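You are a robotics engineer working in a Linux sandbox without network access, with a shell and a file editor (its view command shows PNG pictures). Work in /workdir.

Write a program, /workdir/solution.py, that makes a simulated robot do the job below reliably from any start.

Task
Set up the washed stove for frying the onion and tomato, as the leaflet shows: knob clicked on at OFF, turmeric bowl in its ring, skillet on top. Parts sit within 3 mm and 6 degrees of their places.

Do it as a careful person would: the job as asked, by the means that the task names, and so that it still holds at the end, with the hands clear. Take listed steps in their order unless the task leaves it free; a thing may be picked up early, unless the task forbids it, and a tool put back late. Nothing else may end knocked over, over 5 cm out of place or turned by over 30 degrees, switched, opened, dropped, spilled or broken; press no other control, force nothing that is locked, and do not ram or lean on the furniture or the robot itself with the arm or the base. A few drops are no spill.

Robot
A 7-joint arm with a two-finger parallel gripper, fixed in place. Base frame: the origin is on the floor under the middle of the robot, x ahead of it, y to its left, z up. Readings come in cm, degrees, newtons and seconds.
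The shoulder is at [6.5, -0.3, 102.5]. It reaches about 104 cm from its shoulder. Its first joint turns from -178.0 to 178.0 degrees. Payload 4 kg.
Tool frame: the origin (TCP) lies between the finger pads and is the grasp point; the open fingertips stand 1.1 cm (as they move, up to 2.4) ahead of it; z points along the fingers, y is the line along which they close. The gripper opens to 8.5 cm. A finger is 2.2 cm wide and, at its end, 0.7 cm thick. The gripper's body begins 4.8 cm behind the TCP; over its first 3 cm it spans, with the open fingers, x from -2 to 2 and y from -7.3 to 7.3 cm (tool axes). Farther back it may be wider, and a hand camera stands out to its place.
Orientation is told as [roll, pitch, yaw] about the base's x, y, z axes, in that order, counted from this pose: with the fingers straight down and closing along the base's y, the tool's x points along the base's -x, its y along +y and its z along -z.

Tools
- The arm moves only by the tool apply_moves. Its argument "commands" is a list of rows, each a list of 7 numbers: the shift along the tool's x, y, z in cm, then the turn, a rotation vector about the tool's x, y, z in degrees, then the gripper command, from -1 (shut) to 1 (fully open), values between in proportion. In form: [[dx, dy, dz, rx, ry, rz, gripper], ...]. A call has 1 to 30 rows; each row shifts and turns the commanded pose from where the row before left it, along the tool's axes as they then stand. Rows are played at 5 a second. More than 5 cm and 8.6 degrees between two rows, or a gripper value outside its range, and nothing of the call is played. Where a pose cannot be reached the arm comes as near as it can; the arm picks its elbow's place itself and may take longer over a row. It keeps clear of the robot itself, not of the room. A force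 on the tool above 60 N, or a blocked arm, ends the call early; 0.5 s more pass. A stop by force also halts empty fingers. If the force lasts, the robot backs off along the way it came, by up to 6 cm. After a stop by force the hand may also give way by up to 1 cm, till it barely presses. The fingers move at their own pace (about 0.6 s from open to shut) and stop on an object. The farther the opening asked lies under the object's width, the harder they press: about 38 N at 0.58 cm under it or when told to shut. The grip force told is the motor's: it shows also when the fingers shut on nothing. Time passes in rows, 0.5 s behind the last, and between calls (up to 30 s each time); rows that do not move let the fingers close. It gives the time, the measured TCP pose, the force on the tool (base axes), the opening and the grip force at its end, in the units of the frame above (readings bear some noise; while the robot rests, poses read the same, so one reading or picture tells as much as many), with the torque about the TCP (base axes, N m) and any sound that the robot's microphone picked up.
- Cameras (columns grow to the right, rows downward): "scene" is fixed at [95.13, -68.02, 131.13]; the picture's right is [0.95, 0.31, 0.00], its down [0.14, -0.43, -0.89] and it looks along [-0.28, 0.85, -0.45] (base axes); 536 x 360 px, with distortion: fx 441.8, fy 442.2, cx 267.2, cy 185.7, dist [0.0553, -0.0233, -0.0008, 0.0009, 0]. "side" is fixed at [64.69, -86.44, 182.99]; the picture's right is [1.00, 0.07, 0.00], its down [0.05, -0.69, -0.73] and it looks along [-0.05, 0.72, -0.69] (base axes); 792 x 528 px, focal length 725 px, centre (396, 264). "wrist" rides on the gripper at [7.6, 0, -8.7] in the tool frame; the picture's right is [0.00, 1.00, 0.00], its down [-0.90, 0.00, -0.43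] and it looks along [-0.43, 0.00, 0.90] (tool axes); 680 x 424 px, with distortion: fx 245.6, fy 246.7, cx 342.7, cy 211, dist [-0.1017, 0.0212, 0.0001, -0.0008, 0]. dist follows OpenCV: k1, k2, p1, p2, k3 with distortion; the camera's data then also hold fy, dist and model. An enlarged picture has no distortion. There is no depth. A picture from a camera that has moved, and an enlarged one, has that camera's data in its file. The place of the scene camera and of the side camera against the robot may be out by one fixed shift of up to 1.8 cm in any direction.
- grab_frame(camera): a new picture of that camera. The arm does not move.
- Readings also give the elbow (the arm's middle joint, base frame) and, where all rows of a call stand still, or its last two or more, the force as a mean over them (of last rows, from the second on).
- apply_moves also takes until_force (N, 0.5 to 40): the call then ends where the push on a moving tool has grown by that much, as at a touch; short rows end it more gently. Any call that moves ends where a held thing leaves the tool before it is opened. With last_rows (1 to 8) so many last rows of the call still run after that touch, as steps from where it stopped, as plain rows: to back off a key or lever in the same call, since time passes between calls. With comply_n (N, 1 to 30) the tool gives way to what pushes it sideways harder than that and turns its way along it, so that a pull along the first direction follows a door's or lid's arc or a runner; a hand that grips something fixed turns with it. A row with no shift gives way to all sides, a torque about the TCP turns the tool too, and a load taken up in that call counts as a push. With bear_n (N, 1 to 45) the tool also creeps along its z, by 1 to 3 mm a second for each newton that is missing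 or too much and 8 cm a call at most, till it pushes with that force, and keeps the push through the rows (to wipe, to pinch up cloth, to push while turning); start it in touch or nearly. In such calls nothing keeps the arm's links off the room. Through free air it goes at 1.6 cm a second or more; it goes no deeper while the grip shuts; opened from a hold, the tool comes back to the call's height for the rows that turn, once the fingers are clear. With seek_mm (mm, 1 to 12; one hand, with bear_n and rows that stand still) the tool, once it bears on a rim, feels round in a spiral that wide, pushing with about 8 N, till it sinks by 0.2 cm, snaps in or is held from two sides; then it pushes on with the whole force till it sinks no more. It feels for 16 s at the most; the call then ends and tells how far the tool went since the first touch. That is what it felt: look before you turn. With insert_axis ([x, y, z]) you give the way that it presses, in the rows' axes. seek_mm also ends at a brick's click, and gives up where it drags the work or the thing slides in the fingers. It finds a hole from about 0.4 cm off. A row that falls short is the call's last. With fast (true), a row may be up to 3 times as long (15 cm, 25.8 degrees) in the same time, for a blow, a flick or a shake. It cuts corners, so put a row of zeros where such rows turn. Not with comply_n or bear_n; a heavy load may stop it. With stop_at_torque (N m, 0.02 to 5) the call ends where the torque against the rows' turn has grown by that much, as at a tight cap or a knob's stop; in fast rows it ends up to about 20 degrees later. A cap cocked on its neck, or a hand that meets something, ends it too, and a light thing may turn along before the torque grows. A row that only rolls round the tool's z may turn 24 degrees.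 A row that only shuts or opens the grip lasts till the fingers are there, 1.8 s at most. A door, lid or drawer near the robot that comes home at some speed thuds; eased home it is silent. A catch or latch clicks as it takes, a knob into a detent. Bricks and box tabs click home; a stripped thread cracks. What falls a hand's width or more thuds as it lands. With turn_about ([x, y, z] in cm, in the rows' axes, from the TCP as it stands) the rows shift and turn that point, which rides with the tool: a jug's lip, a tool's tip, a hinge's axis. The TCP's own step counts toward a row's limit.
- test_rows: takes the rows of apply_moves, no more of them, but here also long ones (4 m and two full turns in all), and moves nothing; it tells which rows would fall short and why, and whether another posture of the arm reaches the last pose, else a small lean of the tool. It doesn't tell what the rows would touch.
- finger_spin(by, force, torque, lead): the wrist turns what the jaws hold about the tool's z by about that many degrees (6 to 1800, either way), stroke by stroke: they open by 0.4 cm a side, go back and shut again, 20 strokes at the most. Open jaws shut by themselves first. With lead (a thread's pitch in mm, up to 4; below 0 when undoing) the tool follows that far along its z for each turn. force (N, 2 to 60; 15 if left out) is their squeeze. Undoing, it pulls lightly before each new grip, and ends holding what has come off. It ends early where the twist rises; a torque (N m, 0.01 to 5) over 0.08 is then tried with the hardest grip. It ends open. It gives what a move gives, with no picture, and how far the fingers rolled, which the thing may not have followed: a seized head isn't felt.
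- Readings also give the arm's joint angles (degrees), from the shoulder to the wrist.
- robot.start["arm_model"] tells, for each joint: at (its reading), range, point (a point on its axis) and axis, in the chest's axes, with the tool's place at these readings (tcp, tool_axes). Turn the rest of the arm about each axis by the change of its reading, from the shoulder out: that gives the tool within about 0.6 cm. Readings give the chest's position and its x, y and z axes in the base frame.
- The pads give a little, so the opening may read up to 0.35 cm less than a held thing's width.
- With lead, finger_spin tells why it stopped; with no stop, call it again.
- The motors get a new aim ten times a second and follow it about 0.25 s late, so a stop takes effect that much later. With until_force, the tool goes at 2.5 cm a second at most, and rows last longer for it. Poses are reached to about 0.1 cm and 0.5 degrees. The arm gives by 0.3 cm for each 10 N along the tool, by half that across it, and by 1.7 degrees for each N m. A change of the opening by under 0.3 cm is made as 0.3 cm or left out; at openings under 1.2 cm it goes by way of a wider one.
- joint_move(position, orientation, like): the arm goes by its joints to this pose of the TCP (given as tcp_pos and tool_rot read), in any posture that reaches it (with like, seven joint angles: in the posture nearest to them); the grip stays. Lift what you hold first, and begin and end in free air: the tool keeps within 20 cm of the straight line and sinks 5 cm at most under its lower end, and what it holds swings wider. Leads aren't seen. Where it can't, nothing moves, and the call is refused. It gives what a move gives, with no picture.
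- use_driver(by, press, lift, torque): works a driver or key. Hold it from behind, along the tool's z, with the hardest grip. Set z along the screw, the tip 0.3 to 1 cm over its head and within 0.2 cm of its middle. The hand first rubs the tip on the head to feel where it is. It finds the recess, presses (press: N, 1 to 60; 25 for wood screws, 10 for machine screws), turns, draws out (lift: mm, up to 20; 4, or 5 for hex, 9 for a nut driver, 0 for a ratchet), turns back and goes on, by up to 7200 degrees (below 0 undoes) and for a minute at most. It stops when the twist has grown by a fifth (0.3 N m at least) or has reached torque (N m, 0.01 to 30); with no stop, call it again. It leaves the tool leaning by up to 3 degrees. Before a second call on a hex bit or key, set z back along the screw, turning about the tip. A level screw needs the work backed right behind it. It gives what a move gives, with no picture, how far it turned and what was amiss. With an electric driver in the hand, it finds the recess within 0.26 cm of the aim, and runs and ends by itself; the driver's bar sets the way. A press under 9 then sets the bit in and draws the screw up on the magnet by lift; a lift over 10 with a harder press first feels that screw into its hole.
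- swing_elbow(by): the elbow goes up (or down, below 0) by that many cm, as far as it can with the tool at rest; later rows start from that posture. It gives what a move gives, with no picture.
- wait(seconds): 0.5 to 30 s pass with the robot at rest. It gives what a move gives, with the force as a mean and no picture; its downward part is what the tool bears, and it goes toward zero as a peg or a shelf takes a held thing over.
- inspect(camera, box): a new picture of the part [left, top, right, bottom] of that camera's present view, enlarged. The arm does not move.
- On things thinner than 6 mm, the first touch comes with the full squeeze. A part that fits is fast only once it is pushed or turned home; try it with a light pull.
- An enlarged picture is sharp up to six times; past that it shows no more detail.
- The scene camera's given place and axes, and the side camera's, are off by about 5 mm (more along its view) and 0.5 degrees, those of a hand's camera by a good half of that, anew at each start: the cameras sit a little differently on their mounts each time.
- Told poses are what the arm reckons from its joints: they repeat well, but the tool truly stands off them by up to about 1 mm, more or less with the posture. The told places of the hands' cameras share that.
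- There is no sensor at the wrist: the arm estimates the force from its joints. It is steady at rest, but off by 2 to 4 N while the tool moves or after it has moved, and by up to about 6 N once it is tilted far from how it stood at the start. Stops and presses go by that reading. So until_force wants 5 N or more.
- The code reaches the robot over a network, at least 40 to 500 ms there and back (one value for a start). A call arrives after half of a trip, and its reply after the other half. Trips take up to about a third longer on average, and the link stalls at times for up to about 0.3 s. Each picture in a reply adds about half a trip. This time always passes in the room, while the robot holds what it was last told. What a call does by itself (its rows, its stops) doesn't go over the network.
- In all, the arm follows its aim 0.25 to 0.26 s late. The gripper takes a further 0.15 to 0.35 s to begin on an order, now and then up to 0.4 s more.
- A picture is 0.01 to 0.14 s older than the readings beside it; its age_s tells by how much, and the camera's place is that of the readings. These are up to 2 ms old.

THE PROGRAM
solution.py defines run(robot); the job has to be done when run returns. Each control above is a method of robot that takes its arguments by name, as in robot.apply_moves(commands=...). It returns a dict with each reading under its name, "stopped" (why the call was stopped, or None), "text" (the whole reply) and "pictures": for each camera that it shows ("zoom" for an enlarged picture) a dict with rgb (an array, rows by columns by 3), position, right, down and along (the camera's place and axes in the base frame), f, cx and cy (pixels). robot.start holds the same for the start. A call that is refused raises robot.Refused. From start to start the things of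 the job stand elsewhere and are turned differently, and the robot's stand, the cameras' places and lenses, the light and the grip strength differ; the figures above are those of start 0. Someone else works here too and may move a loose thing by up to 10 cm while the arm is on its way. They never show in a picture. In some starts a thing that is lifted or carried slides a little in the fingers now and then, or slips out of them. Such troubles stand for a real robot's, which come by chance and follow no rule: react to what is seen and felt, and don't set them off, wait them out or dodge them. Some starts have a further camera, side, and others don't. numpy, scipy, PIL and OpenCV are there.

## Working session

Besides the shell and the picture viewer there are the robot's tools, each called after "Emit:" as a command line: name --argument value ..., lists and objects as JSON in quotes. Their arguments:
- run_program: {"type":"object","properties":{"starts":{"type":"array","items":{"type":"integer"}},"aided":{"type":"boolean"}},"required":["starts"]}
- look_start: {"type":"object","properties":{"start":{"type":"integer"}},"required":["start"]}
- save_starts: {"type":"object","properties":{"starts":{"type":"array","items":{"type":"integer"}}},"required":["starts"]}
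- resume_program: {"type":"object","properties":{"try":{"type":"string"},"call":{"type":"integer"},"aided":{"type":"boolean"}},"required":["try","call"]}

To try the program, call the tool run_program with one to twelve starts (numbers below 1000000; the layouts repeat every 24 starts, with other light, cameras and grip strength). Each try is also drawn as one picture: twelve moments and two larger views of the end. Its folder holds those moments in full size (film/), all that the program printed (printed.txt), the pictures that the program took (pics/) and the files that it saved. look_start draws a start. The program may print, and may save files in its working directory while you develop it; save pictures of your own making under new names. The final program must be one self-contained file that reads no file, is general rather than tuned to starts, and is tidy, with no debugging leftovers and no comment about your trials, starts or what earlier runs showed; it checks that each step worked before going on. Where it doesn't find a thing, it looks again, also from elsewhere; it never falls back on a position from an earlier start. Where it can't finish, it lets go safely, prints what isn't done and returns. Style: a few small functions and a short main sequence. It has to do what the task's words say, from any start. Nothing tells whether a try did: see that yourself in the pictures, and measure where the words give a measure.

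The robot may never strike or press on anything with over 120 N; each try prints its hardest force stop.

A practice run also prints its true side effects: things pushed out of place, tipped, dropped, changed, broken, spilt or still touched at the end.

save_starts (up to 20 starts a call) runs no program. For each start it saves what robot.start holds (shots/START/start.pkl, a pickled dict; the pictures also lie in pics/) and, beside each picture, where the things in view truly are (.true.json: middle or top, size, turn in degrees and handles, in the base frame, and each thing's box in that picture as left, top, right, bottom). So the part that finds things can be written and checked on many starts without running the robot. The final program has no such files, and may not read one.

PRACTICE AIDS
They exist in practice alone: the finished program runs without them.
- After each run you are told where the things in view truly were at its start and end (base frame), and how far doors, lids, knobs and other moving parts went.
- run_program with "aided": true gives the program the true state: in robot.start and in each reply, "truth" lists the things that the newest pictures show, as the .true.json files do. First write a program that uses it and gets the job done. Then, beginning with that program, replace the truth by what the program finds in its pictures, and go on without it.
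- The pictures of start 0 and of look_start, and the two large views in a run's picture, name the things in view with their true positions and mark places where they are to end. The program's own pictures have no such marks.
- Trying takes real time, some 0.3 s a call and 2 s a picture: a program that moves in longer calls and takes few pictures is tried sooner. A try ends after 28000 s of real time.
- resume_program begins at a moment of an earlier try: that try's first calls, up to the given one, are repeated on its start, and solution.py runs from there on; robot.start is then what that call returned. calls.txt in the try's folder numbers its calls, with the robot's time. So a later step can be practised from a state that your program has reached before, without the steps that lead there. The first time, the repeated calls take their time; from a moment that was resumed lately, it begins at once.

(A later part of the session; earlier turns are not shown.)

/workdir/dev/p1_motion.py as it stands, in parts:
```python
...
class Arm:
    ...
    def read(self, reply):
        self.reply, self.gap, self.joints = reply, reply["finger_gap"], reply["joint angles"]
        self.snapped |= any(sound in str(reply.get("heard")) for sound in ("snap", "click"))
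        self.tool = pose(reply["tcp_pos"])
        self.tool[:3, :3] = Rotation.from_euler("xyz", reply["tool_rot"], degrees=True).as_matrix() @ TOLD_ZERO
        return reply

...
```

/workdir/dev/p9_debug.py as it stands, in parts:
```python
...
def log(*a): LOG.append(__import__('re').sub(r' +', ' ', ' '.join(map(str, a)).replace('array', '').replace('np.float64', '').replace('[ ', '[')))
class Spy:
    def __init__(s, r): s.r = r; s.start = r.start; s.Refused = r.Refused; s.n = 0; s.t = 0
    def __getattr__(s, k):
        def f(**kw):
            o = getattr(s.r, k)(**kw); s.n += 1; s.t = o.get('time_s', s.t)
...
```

View /workdir/runs/028_start114/film.png

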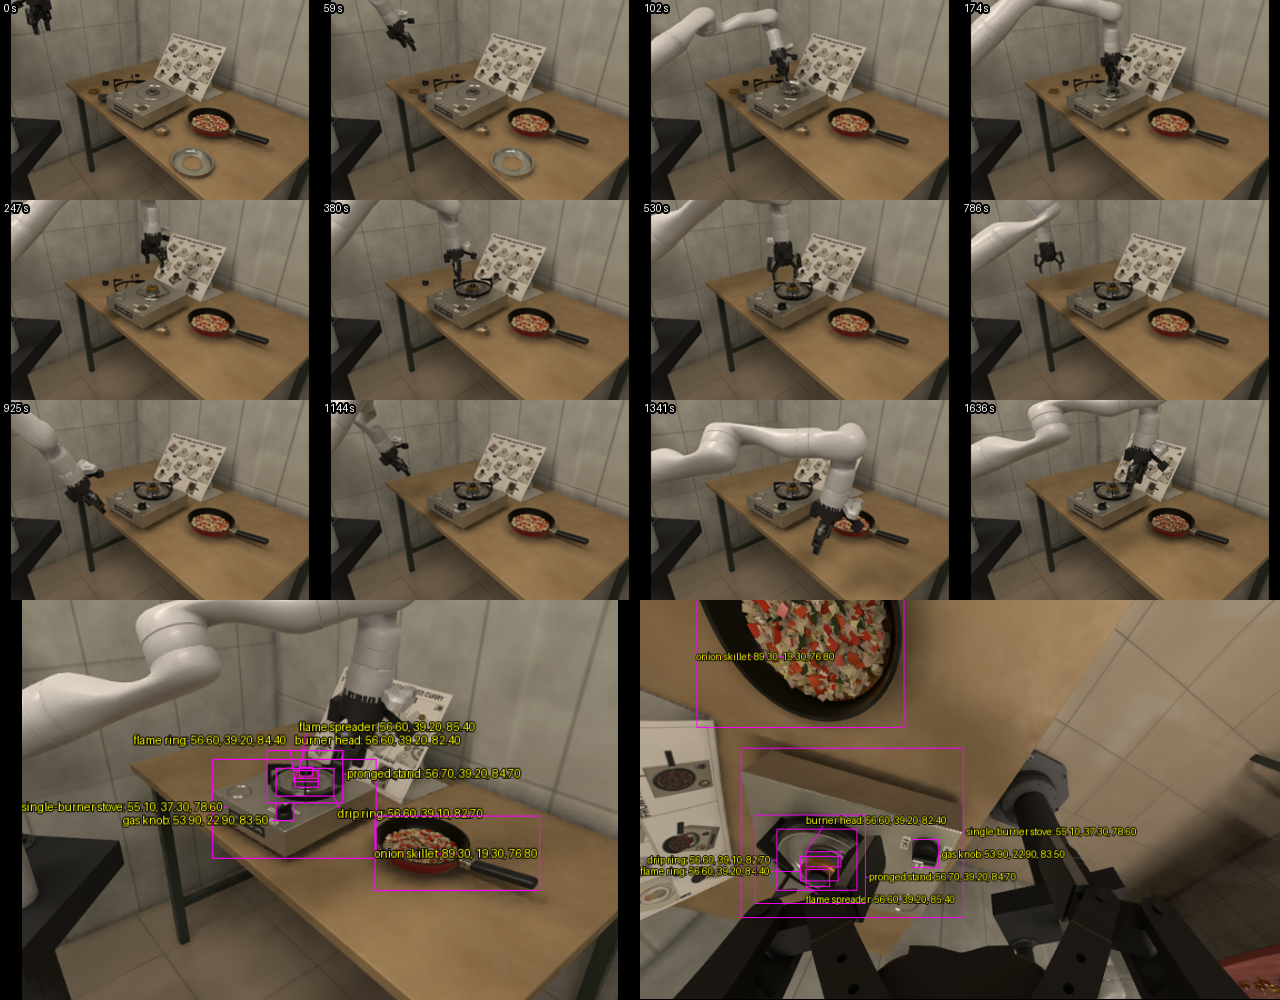

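```bash
cd /workdir/dev; sed -n '/^FLAME RING/,/^FLAME SPR/p' ../runs/028_start122/log.txt | cut -c1-150 | grep -v "see_stove" | head -75; sed -n '/^TURM/,/^SKIL/p' ../runs/028_start119/log.txt | cut -c1-170
```

```text
FLAME RING t=166 final=True twist 1>2 tilt 5
 #99 shut 5.80
 #99 pick True v39 q=0.93/1 gap 5.80 vs plan [0.01 0.07 -0.01 0.01 -0.01 0.09]
 #100 row 23: the held thing left the tool F=[1.4, -0.9, -0.7] thud
 #101 carry False gap 0.00 [-13.5 -14.03 1.24]
 #107 survey v41 ['stan', 'knob', 'spre']
 rummage v44 q=0.32 lean 49 None
 rummage v49 q=0.83 lean 179 None
 found True lean 179
FLAME RING t=255 final=False twist 41>-112 tilt 150
 #136 shut 5.64
 #136 pick True v50 q=0.95/1 gap 5.64 vs plan [-0. -0.05 0.19 0.23 -0.14 -0.05]
 #137 row 9: the held thing left the tool F=[0.8, 0.9, -0.1] 
 #138 carry False gap 0.00 [-19.91 -12.49 -4.98]
 #144 survey v52 ['stan', 'knob', 'spre']
 rummage v55 q=0.98 lean 179 None
 found True lean 179
FLAME RING t=311 final=False twist 100>-112 tilt 150
 #159 shut 5.60
 #159 pick True v56 q=0.99/1 gap 5.60 vs plan [0.04 -0.05 0.04 -0.21 0.09 -0.28]
 #160 row 5: the held thing left the tool F=[-0.2, -0.1, -0.2] 
 #161 carry False gap 0.00 [-19.69 -12.35 -4.33]
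 #167 survey v58 ['stan', 'ring', 'knob', 'spre']
 rummage v61 q=0.98 lean 179 None
 found True lean 179
FLAME RING t=369 final=False twist 111>-112 tilt 150
 #184 shut 5.76
 #184 pick True v62 q=0.97/1 gap 5.76 vs plan [0.02 -0.01 -0.04 -0.26 -0.26 0.25]
 #186 row 23: the held thing left the tool F=[-0.1, 0.6, 0.4] 
 #187 carry False gap 0.00 [-29.48 -12.26 -2.95]
 #193 survey v64 ['stan', 'knob', 'spre']
 rummage v67 q=0.14 lean 83 None
 rummage v72 q=0.93 lean 161 None
 found True lean 161
FLAME RING t=476 final=False twist -52>121 tilt 165
 #223 shut 5.76
 #223 pick True v73 q=0.94/1 gap 5.76 vs plan [0. 0.02 -0.03 -0.3 -0.02 0.1 ]
 #226 carry True gap 5.76 
 #227 hand ('v74 q=0.95/1', ([0.14, -0.17, -0.13, -1.27, -0.22, 0. ]), '')
 #231 hand ('v75 q=0.93/1', ([0.01, -0.02, 0.01, -0.13, 0.06, 0. ]), '')
 #235 put True [0.19 -0.1 -0.09 0.13 -0.16 0.13] F [-2.1, 0.7, 2.7]
 #244 survey v77 ['stan', 'ring', 'bowl', 'spre']
 rummage v80 q=0.89 lean 90 None
 found True lean 90
FLAME RING t=563 final=False twist -105>-34 tilt 30
 #258 shut 5.60
 #258 pick True v81 q=0.92/1 gap 5.60 vs plan [0.04 -0.01 -0.05 -0.19 -0.01 -0.15]
 #260 carry True gap 5.60 
 #261 hand ('v82 q=0.87/1', ([-0.12, -0.11, 0.1 , 0.1 , -0.45, -0. ]), '')
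 #265 hand ('v83 q=0.89/1', ([-0. , -0.01, 0. , -0.08, 0.12, 0. ]), '')
 #269 row 12: touch F=[0.0, 0.4, 1.0] 
 #270 put True [0.03 0.06 0.07 0.15 -0.14 0.29] F [0.0, 0.5, 1.0]
 #276 survey v85 ['stan', 'ring', 'bowl']
 rummage v88 q=0.93 lean 1 None
 found True lean 1
FLAME RING t=631 final=True twist 3>2 tilt 5
 #289 shut 5.80
 #289 pick True v89 q=0.91/1 gap 5.80 vs plan [-0.01 0.03 0.04 -0.08 0.02 0.32]
 #290 carry True gap 5.80 
 #292 hand ('v91 q=0.91/1', ([-0.03, -0.03, 0.04, -0.51, -0.2 , 7.47]), '')
 #294 hand ('v92 q=0.94/1', ([0.01, 0.01, -0.04, -0.03, 0.08, 0. ]), '')
 #298 row 11: touch F=[0.3, -0.6, 0.4] 
 #299 put True [-0.09 -0.03 0.19 0.04 -0.23 0.1 ] F [0.5, -0.7, 0.0]
 #305 seated True v94 q=0.95/1 [0.04 -0.02 0.08 0.38 0. -0. ] stove [-0.08 -0.05 -0.12] | true False
 #308 survey v96 ['stan', 'knob', 'spre']
FLAME SPREADER t=678 final=True twist 8>2 tilt 5
TURMERIC BOWL t=358 final=True twist -33>5 tilt 0
 #229 shut 5.64
 #229 pick True v74 q=0.97/1 gap 5.64 vs plan [-0. 0.01 0. -0.34 -0.15 0.1 ]
 #231 carry True gap 5.64 
 #232 see_stove v75 ['0.74'] [0.02 0.1 0. 0.02 -0.01 0.01] 
 #233 hand ('v76 q=0.95/1', ([0.07, 0.04, -0.01, 0.06, 0.02, 4.48]), '')
 #237 hand ('v77 q=0.96/1', ([0.03, -0.03, 0.01, 0.01, -0.12, 0. ]), '')
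 #241 row 11: touch F=[-0.6, -0.7, 0.2] 
 #242 put True [-0.04 0.01 0.05 -0.05 0.13 0.21] F [-0.6, -1.1, -0.2]
 #247 see_stove v78 ['0.74'] [-0. 0.09 -0.01 -0.13 0.05 0. ] 
 #248 seated False v79 q=1.00/1 [-0.04 -0.2 0.05 -0.05 -0.02 -0. ] stove [-0. 0.09 -0.01] | true False
 #252 survey v81 ['bowl']
TURMERIC BOWL t=400 final=True twist 5>5 tilt 0
 #259 shut 5.71
 #259 pick True v82 q=0.88/1 gap 5.71 vs plan [-0.01 -0.02 0. -0.17 0.15 0.03]
 #260 carry True gap 5.71 
 #261 see_stove v83 ['0.76'] [0.06 0.13 -0.01 0.02 -0.01 0.02] 
 #262 hand ('v84 q=0.95/1', ([0. , 0. , -0.01, 0.01, -0.41, 0. ]), '')
 #266 hand ('v85 q=0.95/1', ([0.02, 0.02, 0.06, 0.03, 0.02, -0. ]), '')
 #269 put True [-0.04 -0.01 0.06 0.05 0.16 -0. ] F [0.6, -0.9, 5.6]
 #275 see_stove v86 ['0.73'] [-0.03 0.12 -0.02 -0.1 0.05 -0. ] 
 #276 seated True v87 q=1.00/1 [-0.1 -0.17 0.06 -0.03 0.02 0. ] stove [-0.03 0.12 -0.02] | true False
 #280 survey v89 ['skil']
SKILLET t=434 final=True twist 71>38 tilt 22
```

```bash
cd /workdir/dev; python3 - <<'EOF'
import glob,re
for d in sorted(glob.glob('/workdir/runs/02[4678]*')):
    L=open(d+'/log.txt').read().split('\n'); cur=''
    for i,l in enumerate(L):
        if re.match(r'[A-Z]{3}',l) and 't=' in l: cur=l.split(' t=')[0][-8:]+' '+l.split()[-1]
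        if 'left the tool' in l:
            nxt=[x for x in L[i:i+4] if ' carry ' in x or ' hand ' in x or ' put ' in x]
            print(d[-12:],cur,'|',l.split(':')[0].strip(),l.split('F=')[1],'|',nxt[0][-38:] if nxt else '')
EOF
```

```text
/024_start16 NER HEAD 0 | #72 row 9 [2.4, 1.4, -0.6]  |  #73 carry False gap 0.00
/024_start16 NER HEAD 165 | #97 row 8 [2.1, 0.8, -0.9]  |  #98 carry False gap 0.00
/024_start16 NER HEAD 0 | #159 row 12 [1.2, 2.2, -0.2]  |  #160 carry False gap 1.00
/024_start17 RIC BOWL 0 | #212 row 6 [0.4, -0.6, -0.6]  |  #213 carry False gap 0.00
/024_start19 SKILLET 22 | #253 row 8 [-2.1, 0.9, 0.4]  |  #254 carry False gap 0.00
/024_start31 ED STAND 0 | #183 row 6 [-0.6, -1.2, -0.8]  |  #184 carry False gap 0.00
/024_start38 AME RING 0 | #106 row 5 [-0.2, 0.5, 1.2]  |  #107 carry False gap 0.00
/024_start38 SPREADER 0 | #159 row 25 [-0.5, 1.0, 0.4]  |  #160 carry False gap 0.00
/026_start16 SKILLET 22 | #252 row 6 [0.5, -0.7, -1.5]  | rry False gap 0.00 [27.23 10.05 -0.23]
/026_start32 NER HEAD 0 | #69 row 7 [-0.2, -1.1, -1.6]  | y False gap 0.00 [-19.57 -15.16 -1.05]
/026_start32 NER HEAD 45 | #142 row 22 [2.2, -1.6, 1.7]  | y False gap 0.00 [-41.02 -12.05 -4.55]
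/026_start32 ED STAND 0 | #333 row 11 [-0.4, -1.6, -1.6] thud | carry False gap 0.00 [-25.4 8.56 1.35]
/026_start32 ED STAND 0 | #346 row 12 [0.8, -1.4, -1.5]  | arry False gap 0.00 [-23.51 8.13 1.32]
/026_start32 GAS KNOB 0 | #388 row 25 [0.7, -1.2, -0.6]  | y False gap 0.00 [-20.07 -10.96 -6.69]
/026_start33 AME RING 0 | #97 row 26 [-1.2, 1.3, -0.6]  | arry False gap 0.00 [-19.16 -9.54 1. ]
/026_start33 AME RING 0 | #120 row 9 [-1.6, 0.7, 0.5]  |  carry False gap 0.00 [0.02 0.06 3.44]
/026_start34 SKILLET 22 | #275 row 14 [-0.3, -0.1, -0.3]  | carry False gap 0.00 [20.54 7.57 1.42]
/026_start35 SPREADER 0 | #130 row 21 [-2.1, -0.5, -0.6]  | y False gap 0.00 [-20.45 -11.95 -6.43]
/026_start38 SKILLET 22 | #280 row 5 [-0.2, 0.1, 1.4]  | arry False gap 0.00 [28.83 4.72 -3.57]
/026_start38 SKILLET 22 | #293 row 22 [1.6, 0.8, 1.6]  | carry False gap 0.00 [18.35 0.11 4.48]
027_start103 AME RING 0 | #99 row 30 [1.3, 0.1, -0.9]  | arry False gap 0.00 [-6.77 -6.69 2.72]
027_start108 SPREADER 0 | #136 row 8 [-0.5, 0.7, 0.2]  | ry False gap 0.00 [-37.99 -9.71 -6.68]
028_start114 RIC BOWL 0 | #246 row 13 [-1.7, -0.5, -0.3]  | rry False gap 0.00 [15.18 -13.37 1.27]
028_start115 AME RING 0 | #96 row 9 [1.7, 0.9, 1.6]  | y False gap 0.00 [-22.15 -12.68 -6.27]
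028_start118 SPREADER 5 | #122 row 19 [-0.1, 1.9, -0.1]  | y False gap 0.00 [-20.86 -11.05 -0.7 ]
028_start120 RIP RING 32 | #40 row 5 [1.0, 0.5, 0.7]  | ry False gap 0.00 [37.04 -14.09 -6.73]
028_start120 ED STAND 0 | #174 row 10 [0.4, -0.4, -1.4]  | rry False gap 0.00 [-24.51 1.33 -3.12]
028_start120 GAS KNOB 10 | #217 row 16 [0.3, 1.4, -1.7]  | ry False gap 1.12 [-32.67 -6.26 -6.74]
028_start122 AME RING 5 | #100 row 23 [1.4, -0.9, -0.7] thud | rry False gap 0.00 [-13.5 -14.03 1.24]
028_start122 AME RING 150 | #137 row 9 [0.8, 0.9, -0.1]  | y False gap 0.00 [-19.91 -12.49 -4.98]
028_start122 AME RING 150 | #160 row 5 [-0.2, -0.1, -0.2]  | y False gap 0.00 [-19.69 -12.35 -4.33]
028_start122 AME RING 150 | #186 row 23 [-0.1, 0.6, 0.4]  | y False gap 0.00 [-29.48 -12.26 -2.95]
```

Emit:
run_program --starts '[124,125,126,127,128,129,130,131,132,133,134,135]'

```text
start 124: the program ran to its end; ended at 423 s after 267 calls; force stops 0; side effects: none; picture: runs/029_start124/film.png
truly, at the start (base frame, cm): single-burner stove middle [64.8, 28.7, 78.6], turned -46.0 degrees; drip ring middle [79.6, -11.3, 74.7], turned 98.0 degrees; burner head middle [39.1, 30.7, 75.8], turned -93.0 degrees; flame ring middle [28.2, 37.6, 74.7], turned 3.0 degrees; flame spreader middle [38.1, 41.4, 74.8], turned 105.0 degrees; pronged stand middle [47.0, 51.1, 76.7], turned -40.0 degrees; turmeric bowl middle [64.5, 1.4, 75.3], turned 111.0 degrees; onion skillet middle [95.0, 9.6, 76.8], turned -43.0 degrees; gas knob middle [32.9, 64.1, 75.3], turned -117.0 degrees
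truly, at the end (base frame, cm): single-burner stove middle [64.8, 28.7, 78.6], turned -46.0 degrees; drip ring middle [66.5, 30.5, 82.7], turned 141.0 degrees; burner head middle [66.6, 30.4, 82.4], turned -79.0 degrees; flame ring middle [66.6, 30.5, 84.4], turned -28.0 degrees; flame spreader middle [66.6, 30.5, 85.4], turned 89.0 degrees; pronged stand middle [66.6, 30.4, 84.7], turned -136.0 degrees; turmeric bowl middle [50.8, 26.7, 83.3], turned 172.0 degrees; onion skillet middle [71.4, 25.1, 90.3], turned -47.0 degrees; gas knob middle [61.9, 14.5, 83.5], turned -47.0 degrees
The stove is set up.

start 125: the program ran to its end; ended at 603 s after 368 calls; force stops 0; side effects: none; picture: runs/029_start125/film.png
truly, at the start (base frame, cm): single-burner stove middle [54.9, 33.7, 78.6], turned -45.0 degrees; drip ring middle [72.0, -0.3, 74.7], turned -39.0 degrees; burner head middle [31.5, 36.9, 75.8], turned -177.0 degrees; flame ring middle [24.3, 46.0, 74.7], turned -28.0 degrees; flame spreader middle [16.8, 50.6, 74.8], turned 14.0 degrees; pronged stand middle [43.6, 59.9, 76.7], turned -104.0 degrees; turmeric bowl middle [59.9, 10.6, 75.3], turned 83.0 degrees; onion skillet middle [89.2, 13.5, 76.8], turned -52.0 degrees; gas knob middle [21.7, 57.4, 75.3], turned 158.0 degrees
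truly, at the end (base frame, cm): single-burner stove middle [54.8, 33.6, 78.6], turned -45.0 degrees; drip ring middle [56.4, 35.3, 82.7], turned -7.0 degrees; burner head middle [56.5, 35.3, 82.4], turned 122.0 degrees; flame ring middle [56.5, 35.4, 84.4], turned -73.0 degrees; flame spreader middle [56.5, 35.4, 85.4], turned -27.0 degrees; pronged stand middle [56.5, 35.5, 84.7], turned -135.0 degrees; turmeric bowl middle [40.9, 31.3, 83.3], turned 144.0 degrees; onion skillet middle [61.5, 30.3, 90.3], turned -45.0 degrees; gas knob middle [52.2, 19.4, 83.5], turned -46.0 degrees
The stove is set up.

start 126: the program ran to its end; ended at 1693 s after 517 calls; force stops 0; side effects: none; picture: runs/029_start126/film.png
truly, at the start (base frame, cm): single-burner stove middle [58.4, 37.2, 78.6], turned -45.0 degrees; drip ring middle [78.0, 0.5, 74.7], turned 110.0 degrees; burner head middle [11.6, 54.3, 75.8], turned 7.0 degrees; flame ring middle [25.8, 49.9, 74.7], turned 169.0 degrees; flame spreader middle [24.0, 64.4, 74.8], turned -134.0 degrees; pronged stand middle [45.2, 60.3, 76.7], turned 122.0 degrees; turmeric bowl middle [70.4, 16.0, 75.3], turned -163.0 degrees; onion skillet middle [90.1, 21.2, 76.8], turned -40.0 degrees; gas knob middle [37.1, 79.8, 75.3], turned -4.0 degrees
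truly, at the end (base frame, cm): single-burner stove middle [50.7, 48.4, 78.6], turned -37.0 degrees; drip ring middle [61.5, 37.7, 79.9], turned 112.0 degrees; burner head middle [11.6, 54.3, 75.8], turned 7.0 degrees; flame ring middle [25.8, 49.9, 74.7], turned 169.0 degrees; flame spreader middle [24.0, 64.4, 74.8], turned -134.0 degrees; pronged stand middle [38.2, 64.7, 76.7], turned 143.0 degrees; turmeric bowl middle [70.4, 16.0, 75.3], turned -163.0 degrees; onion skillet middle [90.1, 21.2, 76.8], turned -40.0 degrees; gas knob middle [37.1, 79.8, 75.3], turned -4.0 degrees; leaflet middle [75.0, 67.1, 87.3], turned -44.0 degrees
Not in place: drip ring, burner head, flame ring, flame spreader, pronged stand, gas knob, turmeric bowl, skillet

start 127: the program ran to its end; ended at 576 s after 292 calls; force stops 0; side effects: none; picture: runs/029_start127/film.png
truly, at the start (base frame, cm): single-burner stove middle [63.5, 27.5, 78.6], turned -43.0 degrees; drip ring middle [77.6, -7.7, 74.7], turned -41.0 degrees; burner head middle [37.0, 28.7, 75.8], turned -156.0 degrees; flame ring middle [34.8, 40.5, 74.7], turned 42.0 degrees; flame spreader middle [19.4, 51.5, 74.8], turned -177.0 degrees; pronged stand middle [49.5, 51.1, 76.7], turned 128.0 degrees; turmeric bowl middle [63.6, 1.1, 75.3], turned -57.0 degrees; onion skillet middle [95.7, 7.0, 76.8], turned -40.0 degrees; gas knob middle [34.6, 64.6, 75.3], turned -97.0 degrees
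truly, at the end (base frame, cm): single-burner stove middle [63.5, 27.5, 78.6], turned -43.0 degrees; drip ring middle [65.3, 29.1, 82.7], turned -25.0 degrees; burner head middle [65.2, 29.2, 82.4], turned -171.0 degrees; flame ring middle [65.2, 29.2, 84.4], turned 20.0 degrees; flame spreader middle [65.3, 29.2, 85.4], turned 139.0 degrees; pronged stand middle [65.2, 29.2, 84.7], turned 47.0 degrees; turmeric bowl middle [49.7, 24.7, 83.3], turned 4.0 degrees; onion skillet middle [70.5, 24.2, 90.3], turned -44.0 degrees; gas knob middle [61.3, 13.2, 83.5], turned -44.0 degrees
The stove is set up.

start 128: the program ran to its end; ended at 528 s after 297 calls; force stops 0; side effects: none; picture: runs/029_start128/film.png
truly, at the start (base frame, cm): single-burner stove middle [66.1, 24.2, 78.6], turned -44.0 degrees; drip ring middle [83.7, -14.6, 74.7], turned -180.0 degrees; burner head middle [43.1, 28.5, 75.8], turned -68.0 degrees; flame ring middle [39.0, 37.3, 74.7], turned -46.0 degrees; flame spreader middle [32.2, 35.1, 74.8], turned -140.0 degrees; pronged stand middle [54.3, 50.7, 76.7], turned -54.0 degrees; turmeric bowl middle [75.8, 1.5, 75.3], turned -108.0 degrees; onion skillet middle [98.4, 2.3, 76.8], turned -45.0 degrees; gas knob middle [37.3, 61.3, 75.3], turned -115.0 degrees
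truly, at the end (base frame, cm): single-burner stove middle [66.1, 24.2, 78.6], turned -44.0 degrees; drip ring middle [67.8, 26.0, 82.7], turned -116.0 degrees; burner head middle [67.8, 26.0, 82.4], turned -51.0 degrees; flame ring middle [67.7, 26.0, 84.4], turned -74.0 degrees; flame spreader middle [67.7, 26.1, 85.4], turned 179.0 degrees; pronged stand middle [67.7, 26.0, 84.7], turned -134.0 degrees; turmeric bowl middle [52.1, 21.5, 83.3], turned -73.0 degrees; onion skillet middle [72.9, 20.8, 90.3], turned -44.0 degrees; gas knob middle [63.8, 10.0, 83.5], turned -45.0 degrees
The stove is set up.

start 129: the program ran to its end; ended at 500 s after 317 calls; force stops 0; side effects: none; picture: runs/029_start129/film.png
truly, at the start (base frame, cm): single-burner stove middle [55.7, 27.6, 78.6], turned -44.0 degrees; drip ring middle [68.0, -4.9, 74.7], turned -46.0 degrees; burner head middle [31.7, 36.9, 75.8], turned -174.0 degrees; flame ring middle [23.3, 49.0, 74.7], turned 16.0 degrees; flame spreader middle [18.5, 36.3, 74.8], turned -137.0 degrees; pronged stand middle [40.6, 52.8, 76.7], turned -137.0 degrees; turmeric bowl middle [62.8, 7.7, 75.3], turned 37.0 degrees; onion skillet middle [86.3, 9.5, 76.8], turned -45.0 degrees; gas knob middle [20.1, 57.8, 75.3], turned -40.0 degrees
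truly, at the end (base frame, cm): single-burner stove middle [55.7, 27.6, 78.6], turned -44.0 degrees; drip ring middle [57.4, 29.4, 82.7], turned -5.0 degrees; burner head middle [57.3, 29.3, 82.4], turned 158.0 degrees; flame ring middle [57.3, 29.4, 84.4], turned -27.0 degrees; flame spreader middle [57.3, 29.4, 85.4], turned 178.0 degrees; pronged stand middle [57.3, 29.5, 84.7], turned 136.0 degrees; turmeric bowl middle [41.7, 25.0, 83.3], turned 111.0 degrees; onion skillet middle [62.5, 24.3, 90.3], turned -44.0 degrees; gas knob middle [53.3, 13.3, 83.5], turned -44.0 degrees
The stove is set up.

start 130: the program ran to its end; ended at 691 s after 364 calls; force stops 0; side effects: none; picture: runs/029_start130/film.png
truly, at the start (base frame, cm): single-burner stove middle [65.5, 30.1, 78.6], turned -45.0 degrees; drip ring middle [86.2, -7.3, 74.7], turned -152.0 degrees; burner head middle [39.2, 34.3, 75.8], turned 158.0 degrees; flame ring middle [26.0, 43.4, 74.7], turned 38.0 degrees; flame spreader middle [34.4, 65.2, 74.8], turned 131.0 degrees; pronged stand middle [48.0, 46.6, 76.7], turned 132.0 degrees; turmeric bowl middle [77.3, 11.2, 75.3], turned -28.0 degrees; onion skillet middle [97.4, 12.9, 76.8], turned -44.0 degrees; gas knob middle [43.3, 62.0, 75.3], turned 56.0 degrees
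truly, at the end (base frame, cm): single-burner stove middle [65.5, 30.2, 78.6], turned -45.0 degrees; drip ring middle [67.3, 31.9, 82.7], turned -137.0 degrees; burner head middle [67.2, 31.9, 82.4], turned 143.0 degrees; flame ring middle [67.3, 31.9, 84.4], turned 6.0 degrees; flame spreader middle [67.2, 31.9, 85.4], turned 99.0 degrees; pronged stand middle [67.3, 31.9, 84.7], turned 45.0 degrees; turmeric bowl middle [51.5, 28.0, 83.3], turned 2.0 degrees; onion skillet middle [72.3, 26.7, 90.3], turned -46.0 degrees; gas knob middle [62.9, 15.9, 83.5], turned -45.0 degrees
The stove is set up.

start 131: the program ran to its end; ended at 420 s after 267 calls; force stops 0; side effects: none; picture: runs/029_start131/film.png
truly, at the start (base frame, cm): single-burner stove middle [56.9, 27.6, 78.6], turned -45.0 degrees; drip ring middle [77.5, -3.6, 74.7], turned 41.0 degrees; burner head middle [23.2, 54.7, 75.8], turned 41.0 degrees; flame ring middle [38.1, 36.9, 74.7], turned -24.0 degrees; flame spreader middle [15.3, 57.2, 74.8], turned -21.0 degrees; pronged stand middle [44.7, 58.3, 76.7], turned 152.0 degrees; turmeric bowl middle [67.6, 10.6, 75.3], turned -162.0 degrees; onion skillet middle [90.7, 13.0, 76.8], turned -41.0 degrees; gas knob middle [26.7, 64.7, 75.3], turned 77.0 degrees
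truly, at the end (base frame, cm): single-burner stove middle [56.9, 27.6, 78.6], turned -45.0 degrees; drip ring middle [58.6, 29.4, 82.7], turned 86.0 degrees; burner head middle [58.6, 29.3, 82.4], turned -8.0 degrees; flame ring middle [58.7, 29.3, 84.4], turned -100.0 degrees; flame spreader middle [58.8, 29.4, 85.4], turned -67.0 degrees; pronged stand middle [58.7, 29.3, 84.7], turned 135.0 degrees; turmeric bowl middle [42.9, 25.3, 83.3], turned -105.0 degrees; onion skillet middle [63.7, 24.2, 90.3], turned -46.0 degrees; gas knob middle [54.2, 13.4, 83.5], turned -45.0 degrees
The stove is set up.

start 132: the program ran to its end; ended at 459 s after 270 calls; force stops 0; side effects: none; picture: runs/029_start132/film.png
truly, at the start (base frame, cm): single-burner stove middle [59.0, 31.6, 78.6], turned -44.0 degrees; drip ring middle [80.0, -5.0, 74.7], turned -135.0 degrees; burner head middle [38.1, 37.3, 75.8], turned -146.0 degrees; flame ring middle [23.4, 42.3, 74.7], turned -159.0 degrees; flame spreader middle [23.0, 61.3, 74.8], turned -27.0 degrees; pronged stand middle [42.8, 54.3, 76.7], turned -35.0 degrees; turmeric bowl middle [71.2, 6.9, 75.3], turned -171.0 degrees; onion skillet middle [95.8, 17.2, 76.8], turned 38.0 degrees; gas knob middle [14.3, 53.6, 75.3], turned 38.0 degrees
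truly, at the end (base frame, cm): single-burner stove middle [59.0, 31.6, 78.6], turned -44.0 degrees; drip ring middle [60.8, 33.3, 82.7], turned -117.0 degrees; burner head middle [60.7, 33.2, 82.4], turned 141.0 degrees; flame ring middle [60.7, 33.3, 84.4], turned 158.0 degrees; flame spreader middle [60.8, 33.3, 85.4], turned -71.0 degrees; pronged stand middle [60.7, 33.2, 84.7], turned -134.0 degrees; turmeric bowl middle [45.2, 29.0, 83.3], turned -140.0 degrees; onion skillet middle [65.9, 28.2, 90.3], turned -45.0 degrees; gas knob middle [56.6, 17.3, 83.5], turned -43.0 degrees
The stove is set up.

start 133: the program ran to its end; ended at 473 s after 269 calls; force stops 0; side effects: none; picture: runs/029_start133/film.png
truly, at the start (base frame, cm): single-burner stove middle [67.3, 31.7, 78.6], turned -45.0 degrees; drip ring middle [87.2, -6.9, 74.7], turned -46.0 degrees; burner head middle [29.7, 45.2, 75.8], turned 73.0 degrees; flame ring middle [39.8, 29.5, 74.7], turned -45.0 degrees; flame spreader middle [32.2, 66.2, 74.8], turned -77.0 degrees; pronged stand middle [53.0, 52.7, 76.7], turned 129.0 degrees; turmeric bowl middle [75.4, 6.8, 75.3], turned -89.0 degrees; onion skillet middle [99.1, 11.1, 76.8], turned -42.0 degrees; gas knob middle [34.8, 37.8, 75.3], turned -11.0 degrees
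truly, at the end (base frame, cm): single-burner stove middle [67.3, 31.7, 78.6], turned -45.0 degrees; drip ring middle [69.0, 33.3, 82.7], turned -35.0 degrees; burner head middle [69.0, 33.4, 82.4], turned 42.0 degrees; flame ring middle [68.9, 33.4, 84.4], turned -10.0 degrees; flame spreader middle [68.9, 33.4, 85.4], turned -123.0 degrees; pronged stand middle [68.9, 33.2, 84.7], turned 44.0 degrees; turmeric bowl middle [53.3, 29.4, 83.3], turned -60.0 degrees; onion skillet middle [74.1, 28.3, 90.3], turned -45.0 degrees; gas knob middle [64.6, 17.5, 83.5], turned -45.0 degrees
The stove is set up.

start 134: the program ran to its end; ended at 486 s after 286 calls; force stops 0; side effects: none; picture: runs/029_start134/film.png
truly, at the start (base frame, cm): single-burner stove middle [52.2, 25.8, 78.6], turned -36.0 degrees; drip ring middle [72.0, -11.3, 74.7], turned 79.0 degrees; burner head middle [7.2, 53.7, 75.8], turned -35.0 degrees; flame ring middle [24.0, 43.4, 74.7], turned 40.0 degrees; flame spreader middle [23.7, 66.5, 74.8], turned -178.0 degrees; pronged stand middle [38.1, 57.2, 76.7], turned -130.0 degrees; turmeric bowl middle [57.5, -0.1, 75.3], turned -134.0 degrees; onion skillet middle [88.0, 9.9, 76.8], turned -42.0 degrees; gas knob middle [16.0, 47.4, 75.3], turned -175.0 degrees
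truly, at the end (base frame, cm): single-burner stove middle [52.2, 25.8, 78.6], turned -36.0 degrees; drip ring middle [53.6, 27.7, 82.7], turned 148.0 degrees; burner head middle [53.6, 27.7, 82.4], turned -102.0 degrees; flame ring middle [53.6, 27.7, 84.4], turned -15.0 degrees; flame spreader middle [53.6, 27.7, 85.4], turned 130.0 degrees; pronged stand middle [53.6, 27.8, 84.7], turned 144.0 degrees; turmeric bowl middle [38.7, 21.2, 83.3], turned -83.0 degrees; onion skillet middle [59.6, 23.4, 90.3], turned -36.0 degrees; gas knob middle [51.8, 11.3, 83.5], turned -36.0 degrees
The stove is set up.

start 135: the program ran to its end; ended at 536 s after 329 calls; force stops 0; side effects: none; picture: runs/029_start135/film.png
truly, at the start (base frame, cm): single-burner stove middle [59.3, 23.2, 78.6], turned -45.0 degrees; drip ring middle [74.4, -11.8, 74.7], turned 150.0 degrees; burner head middle [36.7, 28.2, 75.8], turned 27.0 degrees; flame ring middle [32.4, 37.1, 74.7], turned -2.0 degrees; flame spreader middle [21.7, 43.8, 74.8], turned 133.0 degrees; pronged stand middle [46.8, 50.4, 76.7], turned -73.0 degrees; turmeric bowl middle [63.5, -1.0, 75.3], turned -54.0 degrees; onion skillet middle [90.3, 6.9, 76.8], turned -38.0 degrees; gas knob middle [24.9, 51.3, 75.3], turned 174.0 degrees
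truly, at the end (base frame, cm): single-burner stove middle [59.3, 23.2, 78.6], turned -45.0 degrees; drip ring middle [60.9, 24.9, 82.7], turned 149.0 degrees; burner head middle [61.0, 24.9, 82.4], turned 59.0 degrees; flame ring middle [60.9, 24.9, 84.4], turned -26.0 degrees; flame spreader middle [61.0, 24.9, 85.4], turned 89.0 degrees; pronged stand middle [60.9, 25.0, 84.7], turned -135.0 degrees; turmeric bowl middle [45.4, 20.9, 83.3], turned -8.0 degrees; onion skillet middle [66.0, 19.7, 90.3], turned -46.0 degrees; gas knob middle [56.7, 9.0, 83.5], turned -46.0 degrees
The stove is set up.
```

```bash
cd /workdir/dev; python3 sm.py 029; cut -c1-170 ../runs/029_start126/log.txt | head -60
```

```text
029_start124: True mount [-0.13 0.24 -0.67 0.34 -0.28 -0.55] |dring 10 |head bear 5 |fring 8 |spre 12 |stan 6 |knob 9 |bowl 7 |skil 13 || calls 267 time 423.2
029_start125: True mount [-0.12 0.02 0.34 -0.15 -0.23 -0.62] |dring 10 |head PICKFAIL |head bear feel 6 |fring 1 |spre 6 |stan CARRYFAIL#164 |stan NOT 21 |stan NOT 20 |stan 20 |knob~ |knob bear feel 8 |bowl 7 |skil 14 || calls 368 time 602.5
029_start126: True mount [0.16 0.36 -0.68 0.32 -0.29 -0.23] |dring CARRYFAIL#42 |dring NOT 1025 J || calls 517 time 1692.4
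029_start127: True mount [-0.24 0.1 -0.01 -0.51 0.15 0.53] |dring 11 |head 4 |fring CARRYFAIL#97 |fring 5 |spre 8 |stan 2 |knob 6 |bowl 5 |skil 9 || calls 292 time 575.4
029_start128: True mount [-0.18 -0.03 0.42 -0.23 0.26 -0.81] |dring 10 |head 4 |fring 10 |spre 14 |stan PICKFAIL |stan NOT 20 |stan 12 |knob 9 |bowl 13 |skil 14 || calls 297 time 527.8
029_start129: True mount [-0.17 0.11 -0.15 0.12 -0.24 -0.23] |dring CARRYFAIL#42 J |dring J 11 |head 5 |fring 10 |spre 10 |stan 18 |knob 7 |bowl 13 |skil NOT 21 |skil 14 || calls 317 time 499.9
029_start130: True mount [-0.19 0.44 0.15 0.37 -0. 0.4 ] |dring 10 |head bear feel 3 |fring CARRYFAIL#97 |fring 3 |spre 6 |stan NOT 89 |stan 14 |knob~ CARRYFAIL#233 |knob CARRYFAIL#257 |knob 7 |bowl 16 |skil 4 || calls 364 time 691.2
029_start131: True mount [0.11 -0.01 0.24 0.38 -0.2 0.05] |dring 9 |head 4 |fring 12 |spre 13 |stan 9 |knob 5 |bowl 3 |skil 8 || calls 267 time 420.2
029_start132: True mount [-0.06 0.46 -0.15 0.04 0.17 0.38] |dring 7 |head bear feel 6 |fring 9 |spre 8 |stan 10 |knob 7 |bowl 7 |skil 4 || calls 270 time 459.2
029_start133: True mount [0.27 -0.26 -0.32 -0.25 -0.31 -0.37] |dring 6 |head bear 3 |fring PICKFAIL |fring 8 |spre 11 |stan 16 |knob 7 |bowl 7 |skil 3 || calls 269 time 473.2
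029_start134: True mount [0.19 -0.27 -0.1 -0.07 -0.02 -0.3 ] |dring J 1 |head 6 |fring 5 |spre 8 |stan 15 |knob bear feel 4 |bowl NOT 20 |bowl 14 |skil 12 || calls 286 time 486.2
029_start135: True mount [0.18 -0.02 0.28 0.15 -0.07 -0.23] |dring PICKFAIL |dring 7 |head 5 |fring CARRYFAIL#106 |fring 6 |spre 7 |stan 16 |knob~ |knob 5 |bowl 7 |skil CARRYFAIL#298 |skil 7 || calls 329 time 535.9
stove True mount [0.16 0.36 -0.68 0.32 -0.29 -0.23]
 #21 survey v11 ['skil', 'ring', 'bowl']
 #28 survey v17 ['stan', 'ring', 'head', 'knob', 'spre']
 #32 survey v20 ['skil', 'ring', 'bowl']
DRIP RING t=62 final=True twist 4>15 tilt 32
 #39 shut 0.26
 #39 pick True v21 q=0.90/1 gap 0.26 vs plan [-0.01 0.06 -0.07 0.17 -0.41 0.02]
 #42 carry False gap 0.29 [1.05 -0.08 2.33]
 #43 row 9: touch F=[0.8, -1.4, 0.3] 
 #49 survey v22 ['bowl', 'knob', 'spre']
 rummage v25 q=0.14 lean 53 None
 rummage v30 q=0.36 lean 2 None
 rummage v33 q=0.36 lean 10 None
 rummage v36 q=0.36 lean 10 None
 found False False
 #80 survey v38 ['stan', 'ring', 'head', 'knob', 'spre']
 #82 survey v39 ['ring', 'bowl', 'spre']
 #84 survey v40 ['stan', 'knob', 'spre']
 #87 survey v42 ['skil', 'bowl']
 #90 survey v44 ['stan', 'ring', 'head', 'knob', 'spre']
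 #93 survey v46 ['skil', 'bowl']
 #96 survey v48 ['stan', 'ring', 'head', 'knob', 'spre']
 #98 survey v49 ['bowl', 'spre']
 #103 survey v53 ['skil', 'ring', 'bowl']
DRIP RING t=293 final=True twist 49>-12 tilt 32
 #109 shut 0.26
 #109 pick True v54 q=0.79/1 gap 0.26 vs plan [-0.05 -0. -0.08 0.05 -0.27 -0.2 ]
 #111 carry True gap 0.26 
 #112 see_stove v55 ['0.04', '0.21'] [0.02 -0. 0.02 0.01 -0.02 -0.02] 
 #113 hand ('v56 q=0.85/1', ([0.08, -0.14, -0.11, -0.1 , -0.39, -0. ]), '')
 #115 hand ('v57 q=0.85/1', ([0.06, 0.01, -0.03, -0.01, -0. , 0. ]), '')
 #119 put True [-0.02 -0.02 0.46 0.1 0.13 0.14] F [-1.7, -0.2, 3.7]
 #124 see_stove v58 ['0.03', '0.14'] [0.11 0.03 -0.02 0.02 0. 0.12] 
 #125 seated False v59 q=0.14/2 [ 7.01 7.48 -0.33 9.75 -29.81 -19.55] stove [-3.46 -8.95 0. ] | true False
 #127 survey v60 ['ring', 'bowl', 'spre']
 rummage v63 q=0.18 lean 54 None
 rummage v68 q=0.36 lean 3 None
 rummage v71 q=0.37 lean 1 None
 rummage v74 q=0.36 lean 10 None
 found False False
 #157 survey v75 ['ring', 'bowl', 'spre']
 #159 survey v76 ['stan', 'knob', 'spre']
 #162 survey v78 ['skil', 'bowl']
 #164 survey v79 ['stan', 'ring', 'head', 'knob', 'spre']
 #167 survey v81 ['skil', 'bowl']
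 #171 survey v84 ['stan', 'ring', 'head', 'knob', 'spre']
 #176 survey v88 ['bowl', 'spre']
 #180 survey v91 ['skil', 'bowl']
 #183 survey v93 ['stan', 'ring', 'head', 'knob', 'spre']
 rummage v96 q=0.16 lean 55 None
 #192 JOINTS [39.8 63.4 -69.9 18.4 71.4 114.1 60.3]
 #196 JOINTS [46.3 61.5 -71. 20.2 70.4 116.5 51.4]
 rummage v101 q=0.40 lean 9 None
 #202 JOINTS [47.5 59.8 -58.7 20.2 59. 114.5 52.5]
 rummage v104 q=0.39 lean 11 None
 #208 JOINTS [47.1 59.9 -59.8 20. 60.2 114.7 52.6]
 rummage v107 q=0.39 lean 8 None
 found False False
 rummage v110 q=0.13 lean 54 None
 rummage v115 q=0.22 lean 54 None
```

View /workdir/runs/029_start126/film.png

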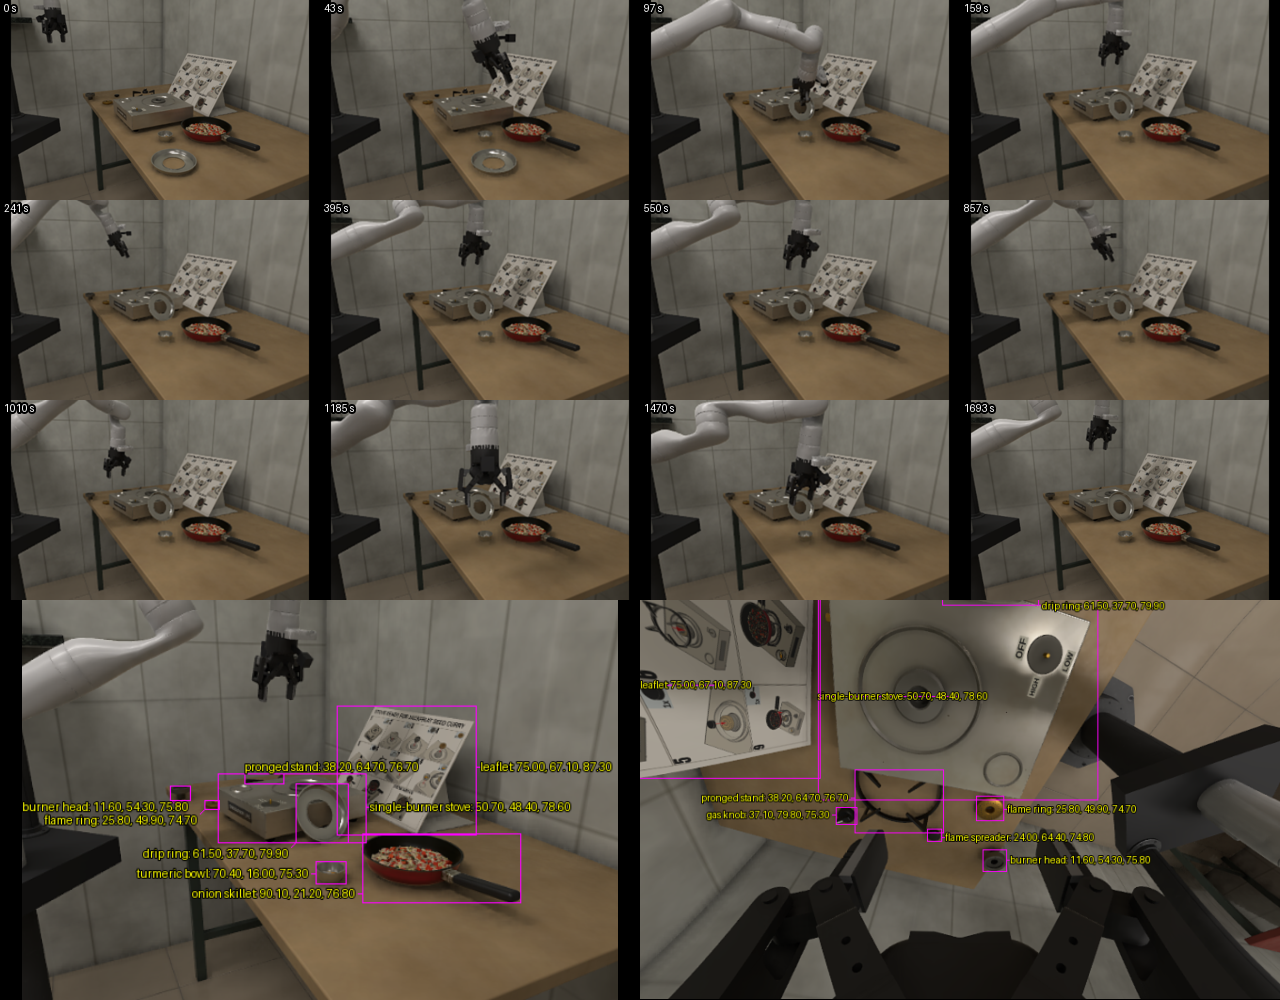

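```bash
cd /workdir/runs/029_start126; ls film; sed -n '36,50p' calls.txt | tr '\n' ';'; echo; sed -n '/^DRIP/,/^BURN/p' ../029_start129/log.txt | cut -c1-150 | head -24; python3 - <<'EOF'
import cv2,glob,numpy as np
f=sorted(glob.glob('film/*'))
ims=[cv2.imread(x) for x in f[1:4]]
print([i.shape for i in ims])
h,w=ims[0].shape[:2]
cv2.imwrite('/workdir/view/a.png',np.hstack([cv2.resize(i[int(.15*h):int(.75*h),int(.3*w):int(.8*w)],(520,420),interpolation=cv2.INTER_CUBIC) for i in ims]))
EOF
```

```text
00_0s.png
01_43s.png
02_97s.png
03_159s.png
04_241s.png
05_395s.png
06_550s.png
07_857s.png
08_1010s.png
09_1185s.png
10_1470s.png
11_1693s.png
36 74.3 s apply_moves;37 75.5 s apply_moves;38 77.9 s apply_moves;39 79.2 s apply_moves;40 86.0 s apply_moves;41 90.4 s apply_moves;42 91.7 s wait;43 94.3 s apply_moves;44 95.6 s wait;45 96.9 s apply_moves;46 99.1 s apply_moves;47 100.5 s apply_moves;48 103.6 s apply_moves;49 103.8 s inspect;50 111.1 s apply_moves;
DRIP RING t=62 final=True twist 25>35 tilt 32
 #40 shut 0.44
 #40 pick True v21 q=0.89/1 gap 0.44 vs plan [-0.04 -0.04 -0.07 -0.41 0. 0.24]
 #41 row 12: the held thing left the tool F=[2.0, -2.1, -0.7] 
 #42 carry False gap 0.00 [23.27 -13.09 -4.2 ]
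 #45 JOINTS [-8.9 62.3 44. 32. -64.2 113.8 35.6]
 #50 survey v25 ['skil', 'ring', 'bowl']
DRIP RING t=88 final=True twist 34>35 tilt 32
 #57 shut 0.39
 #57 pick True v26 q=0.92/1 gap 0.39 vs plan [-0.06 -0.01 -0.06 0.13 0.01 -0.24]
 #59 carry True gap 0.39 
 #60 see_stove v27 ['0.67'] [0.01 -0.04 -0.04 0. 0.09 0.12] 
 #61 hand ('v28 q=0.90/1', ([0.2 , 0.13, 0.15, 0.89, 0.91, 0. ]), '')
 #65 hand ('v29 q=0.88/1', ([-0.02, 0.04, 0. , 0.01, 0.15, 0. ]), '')
 #68 put True [0.01 0.04 0.29 0.1 -0.02 0.02] F [2.0, -1.4, -1.0]
 #71 JOINTS [17. 63.4 40.2 26.3 -59.4 116.2 39.3]
 #73 see_stove v30 ['0.83'] [0.09 -0.02 -0.02 -0.12 -0.15 0.08] 
 #74 seated True v31 q=0.96/1 [-0.1 0.04 0.07 0.14 0.16 0. ] stove [0.09 -0.02 -0.02] | true False
 #77 survey v33 ['stan', 'ring', 'head', 'knob', 'spre']
BURNER HEAD t=133 final=True twist 4>1 tilt 0
[(400, 640, 3), (400, 640, 3), (400, 640, 3)]
```

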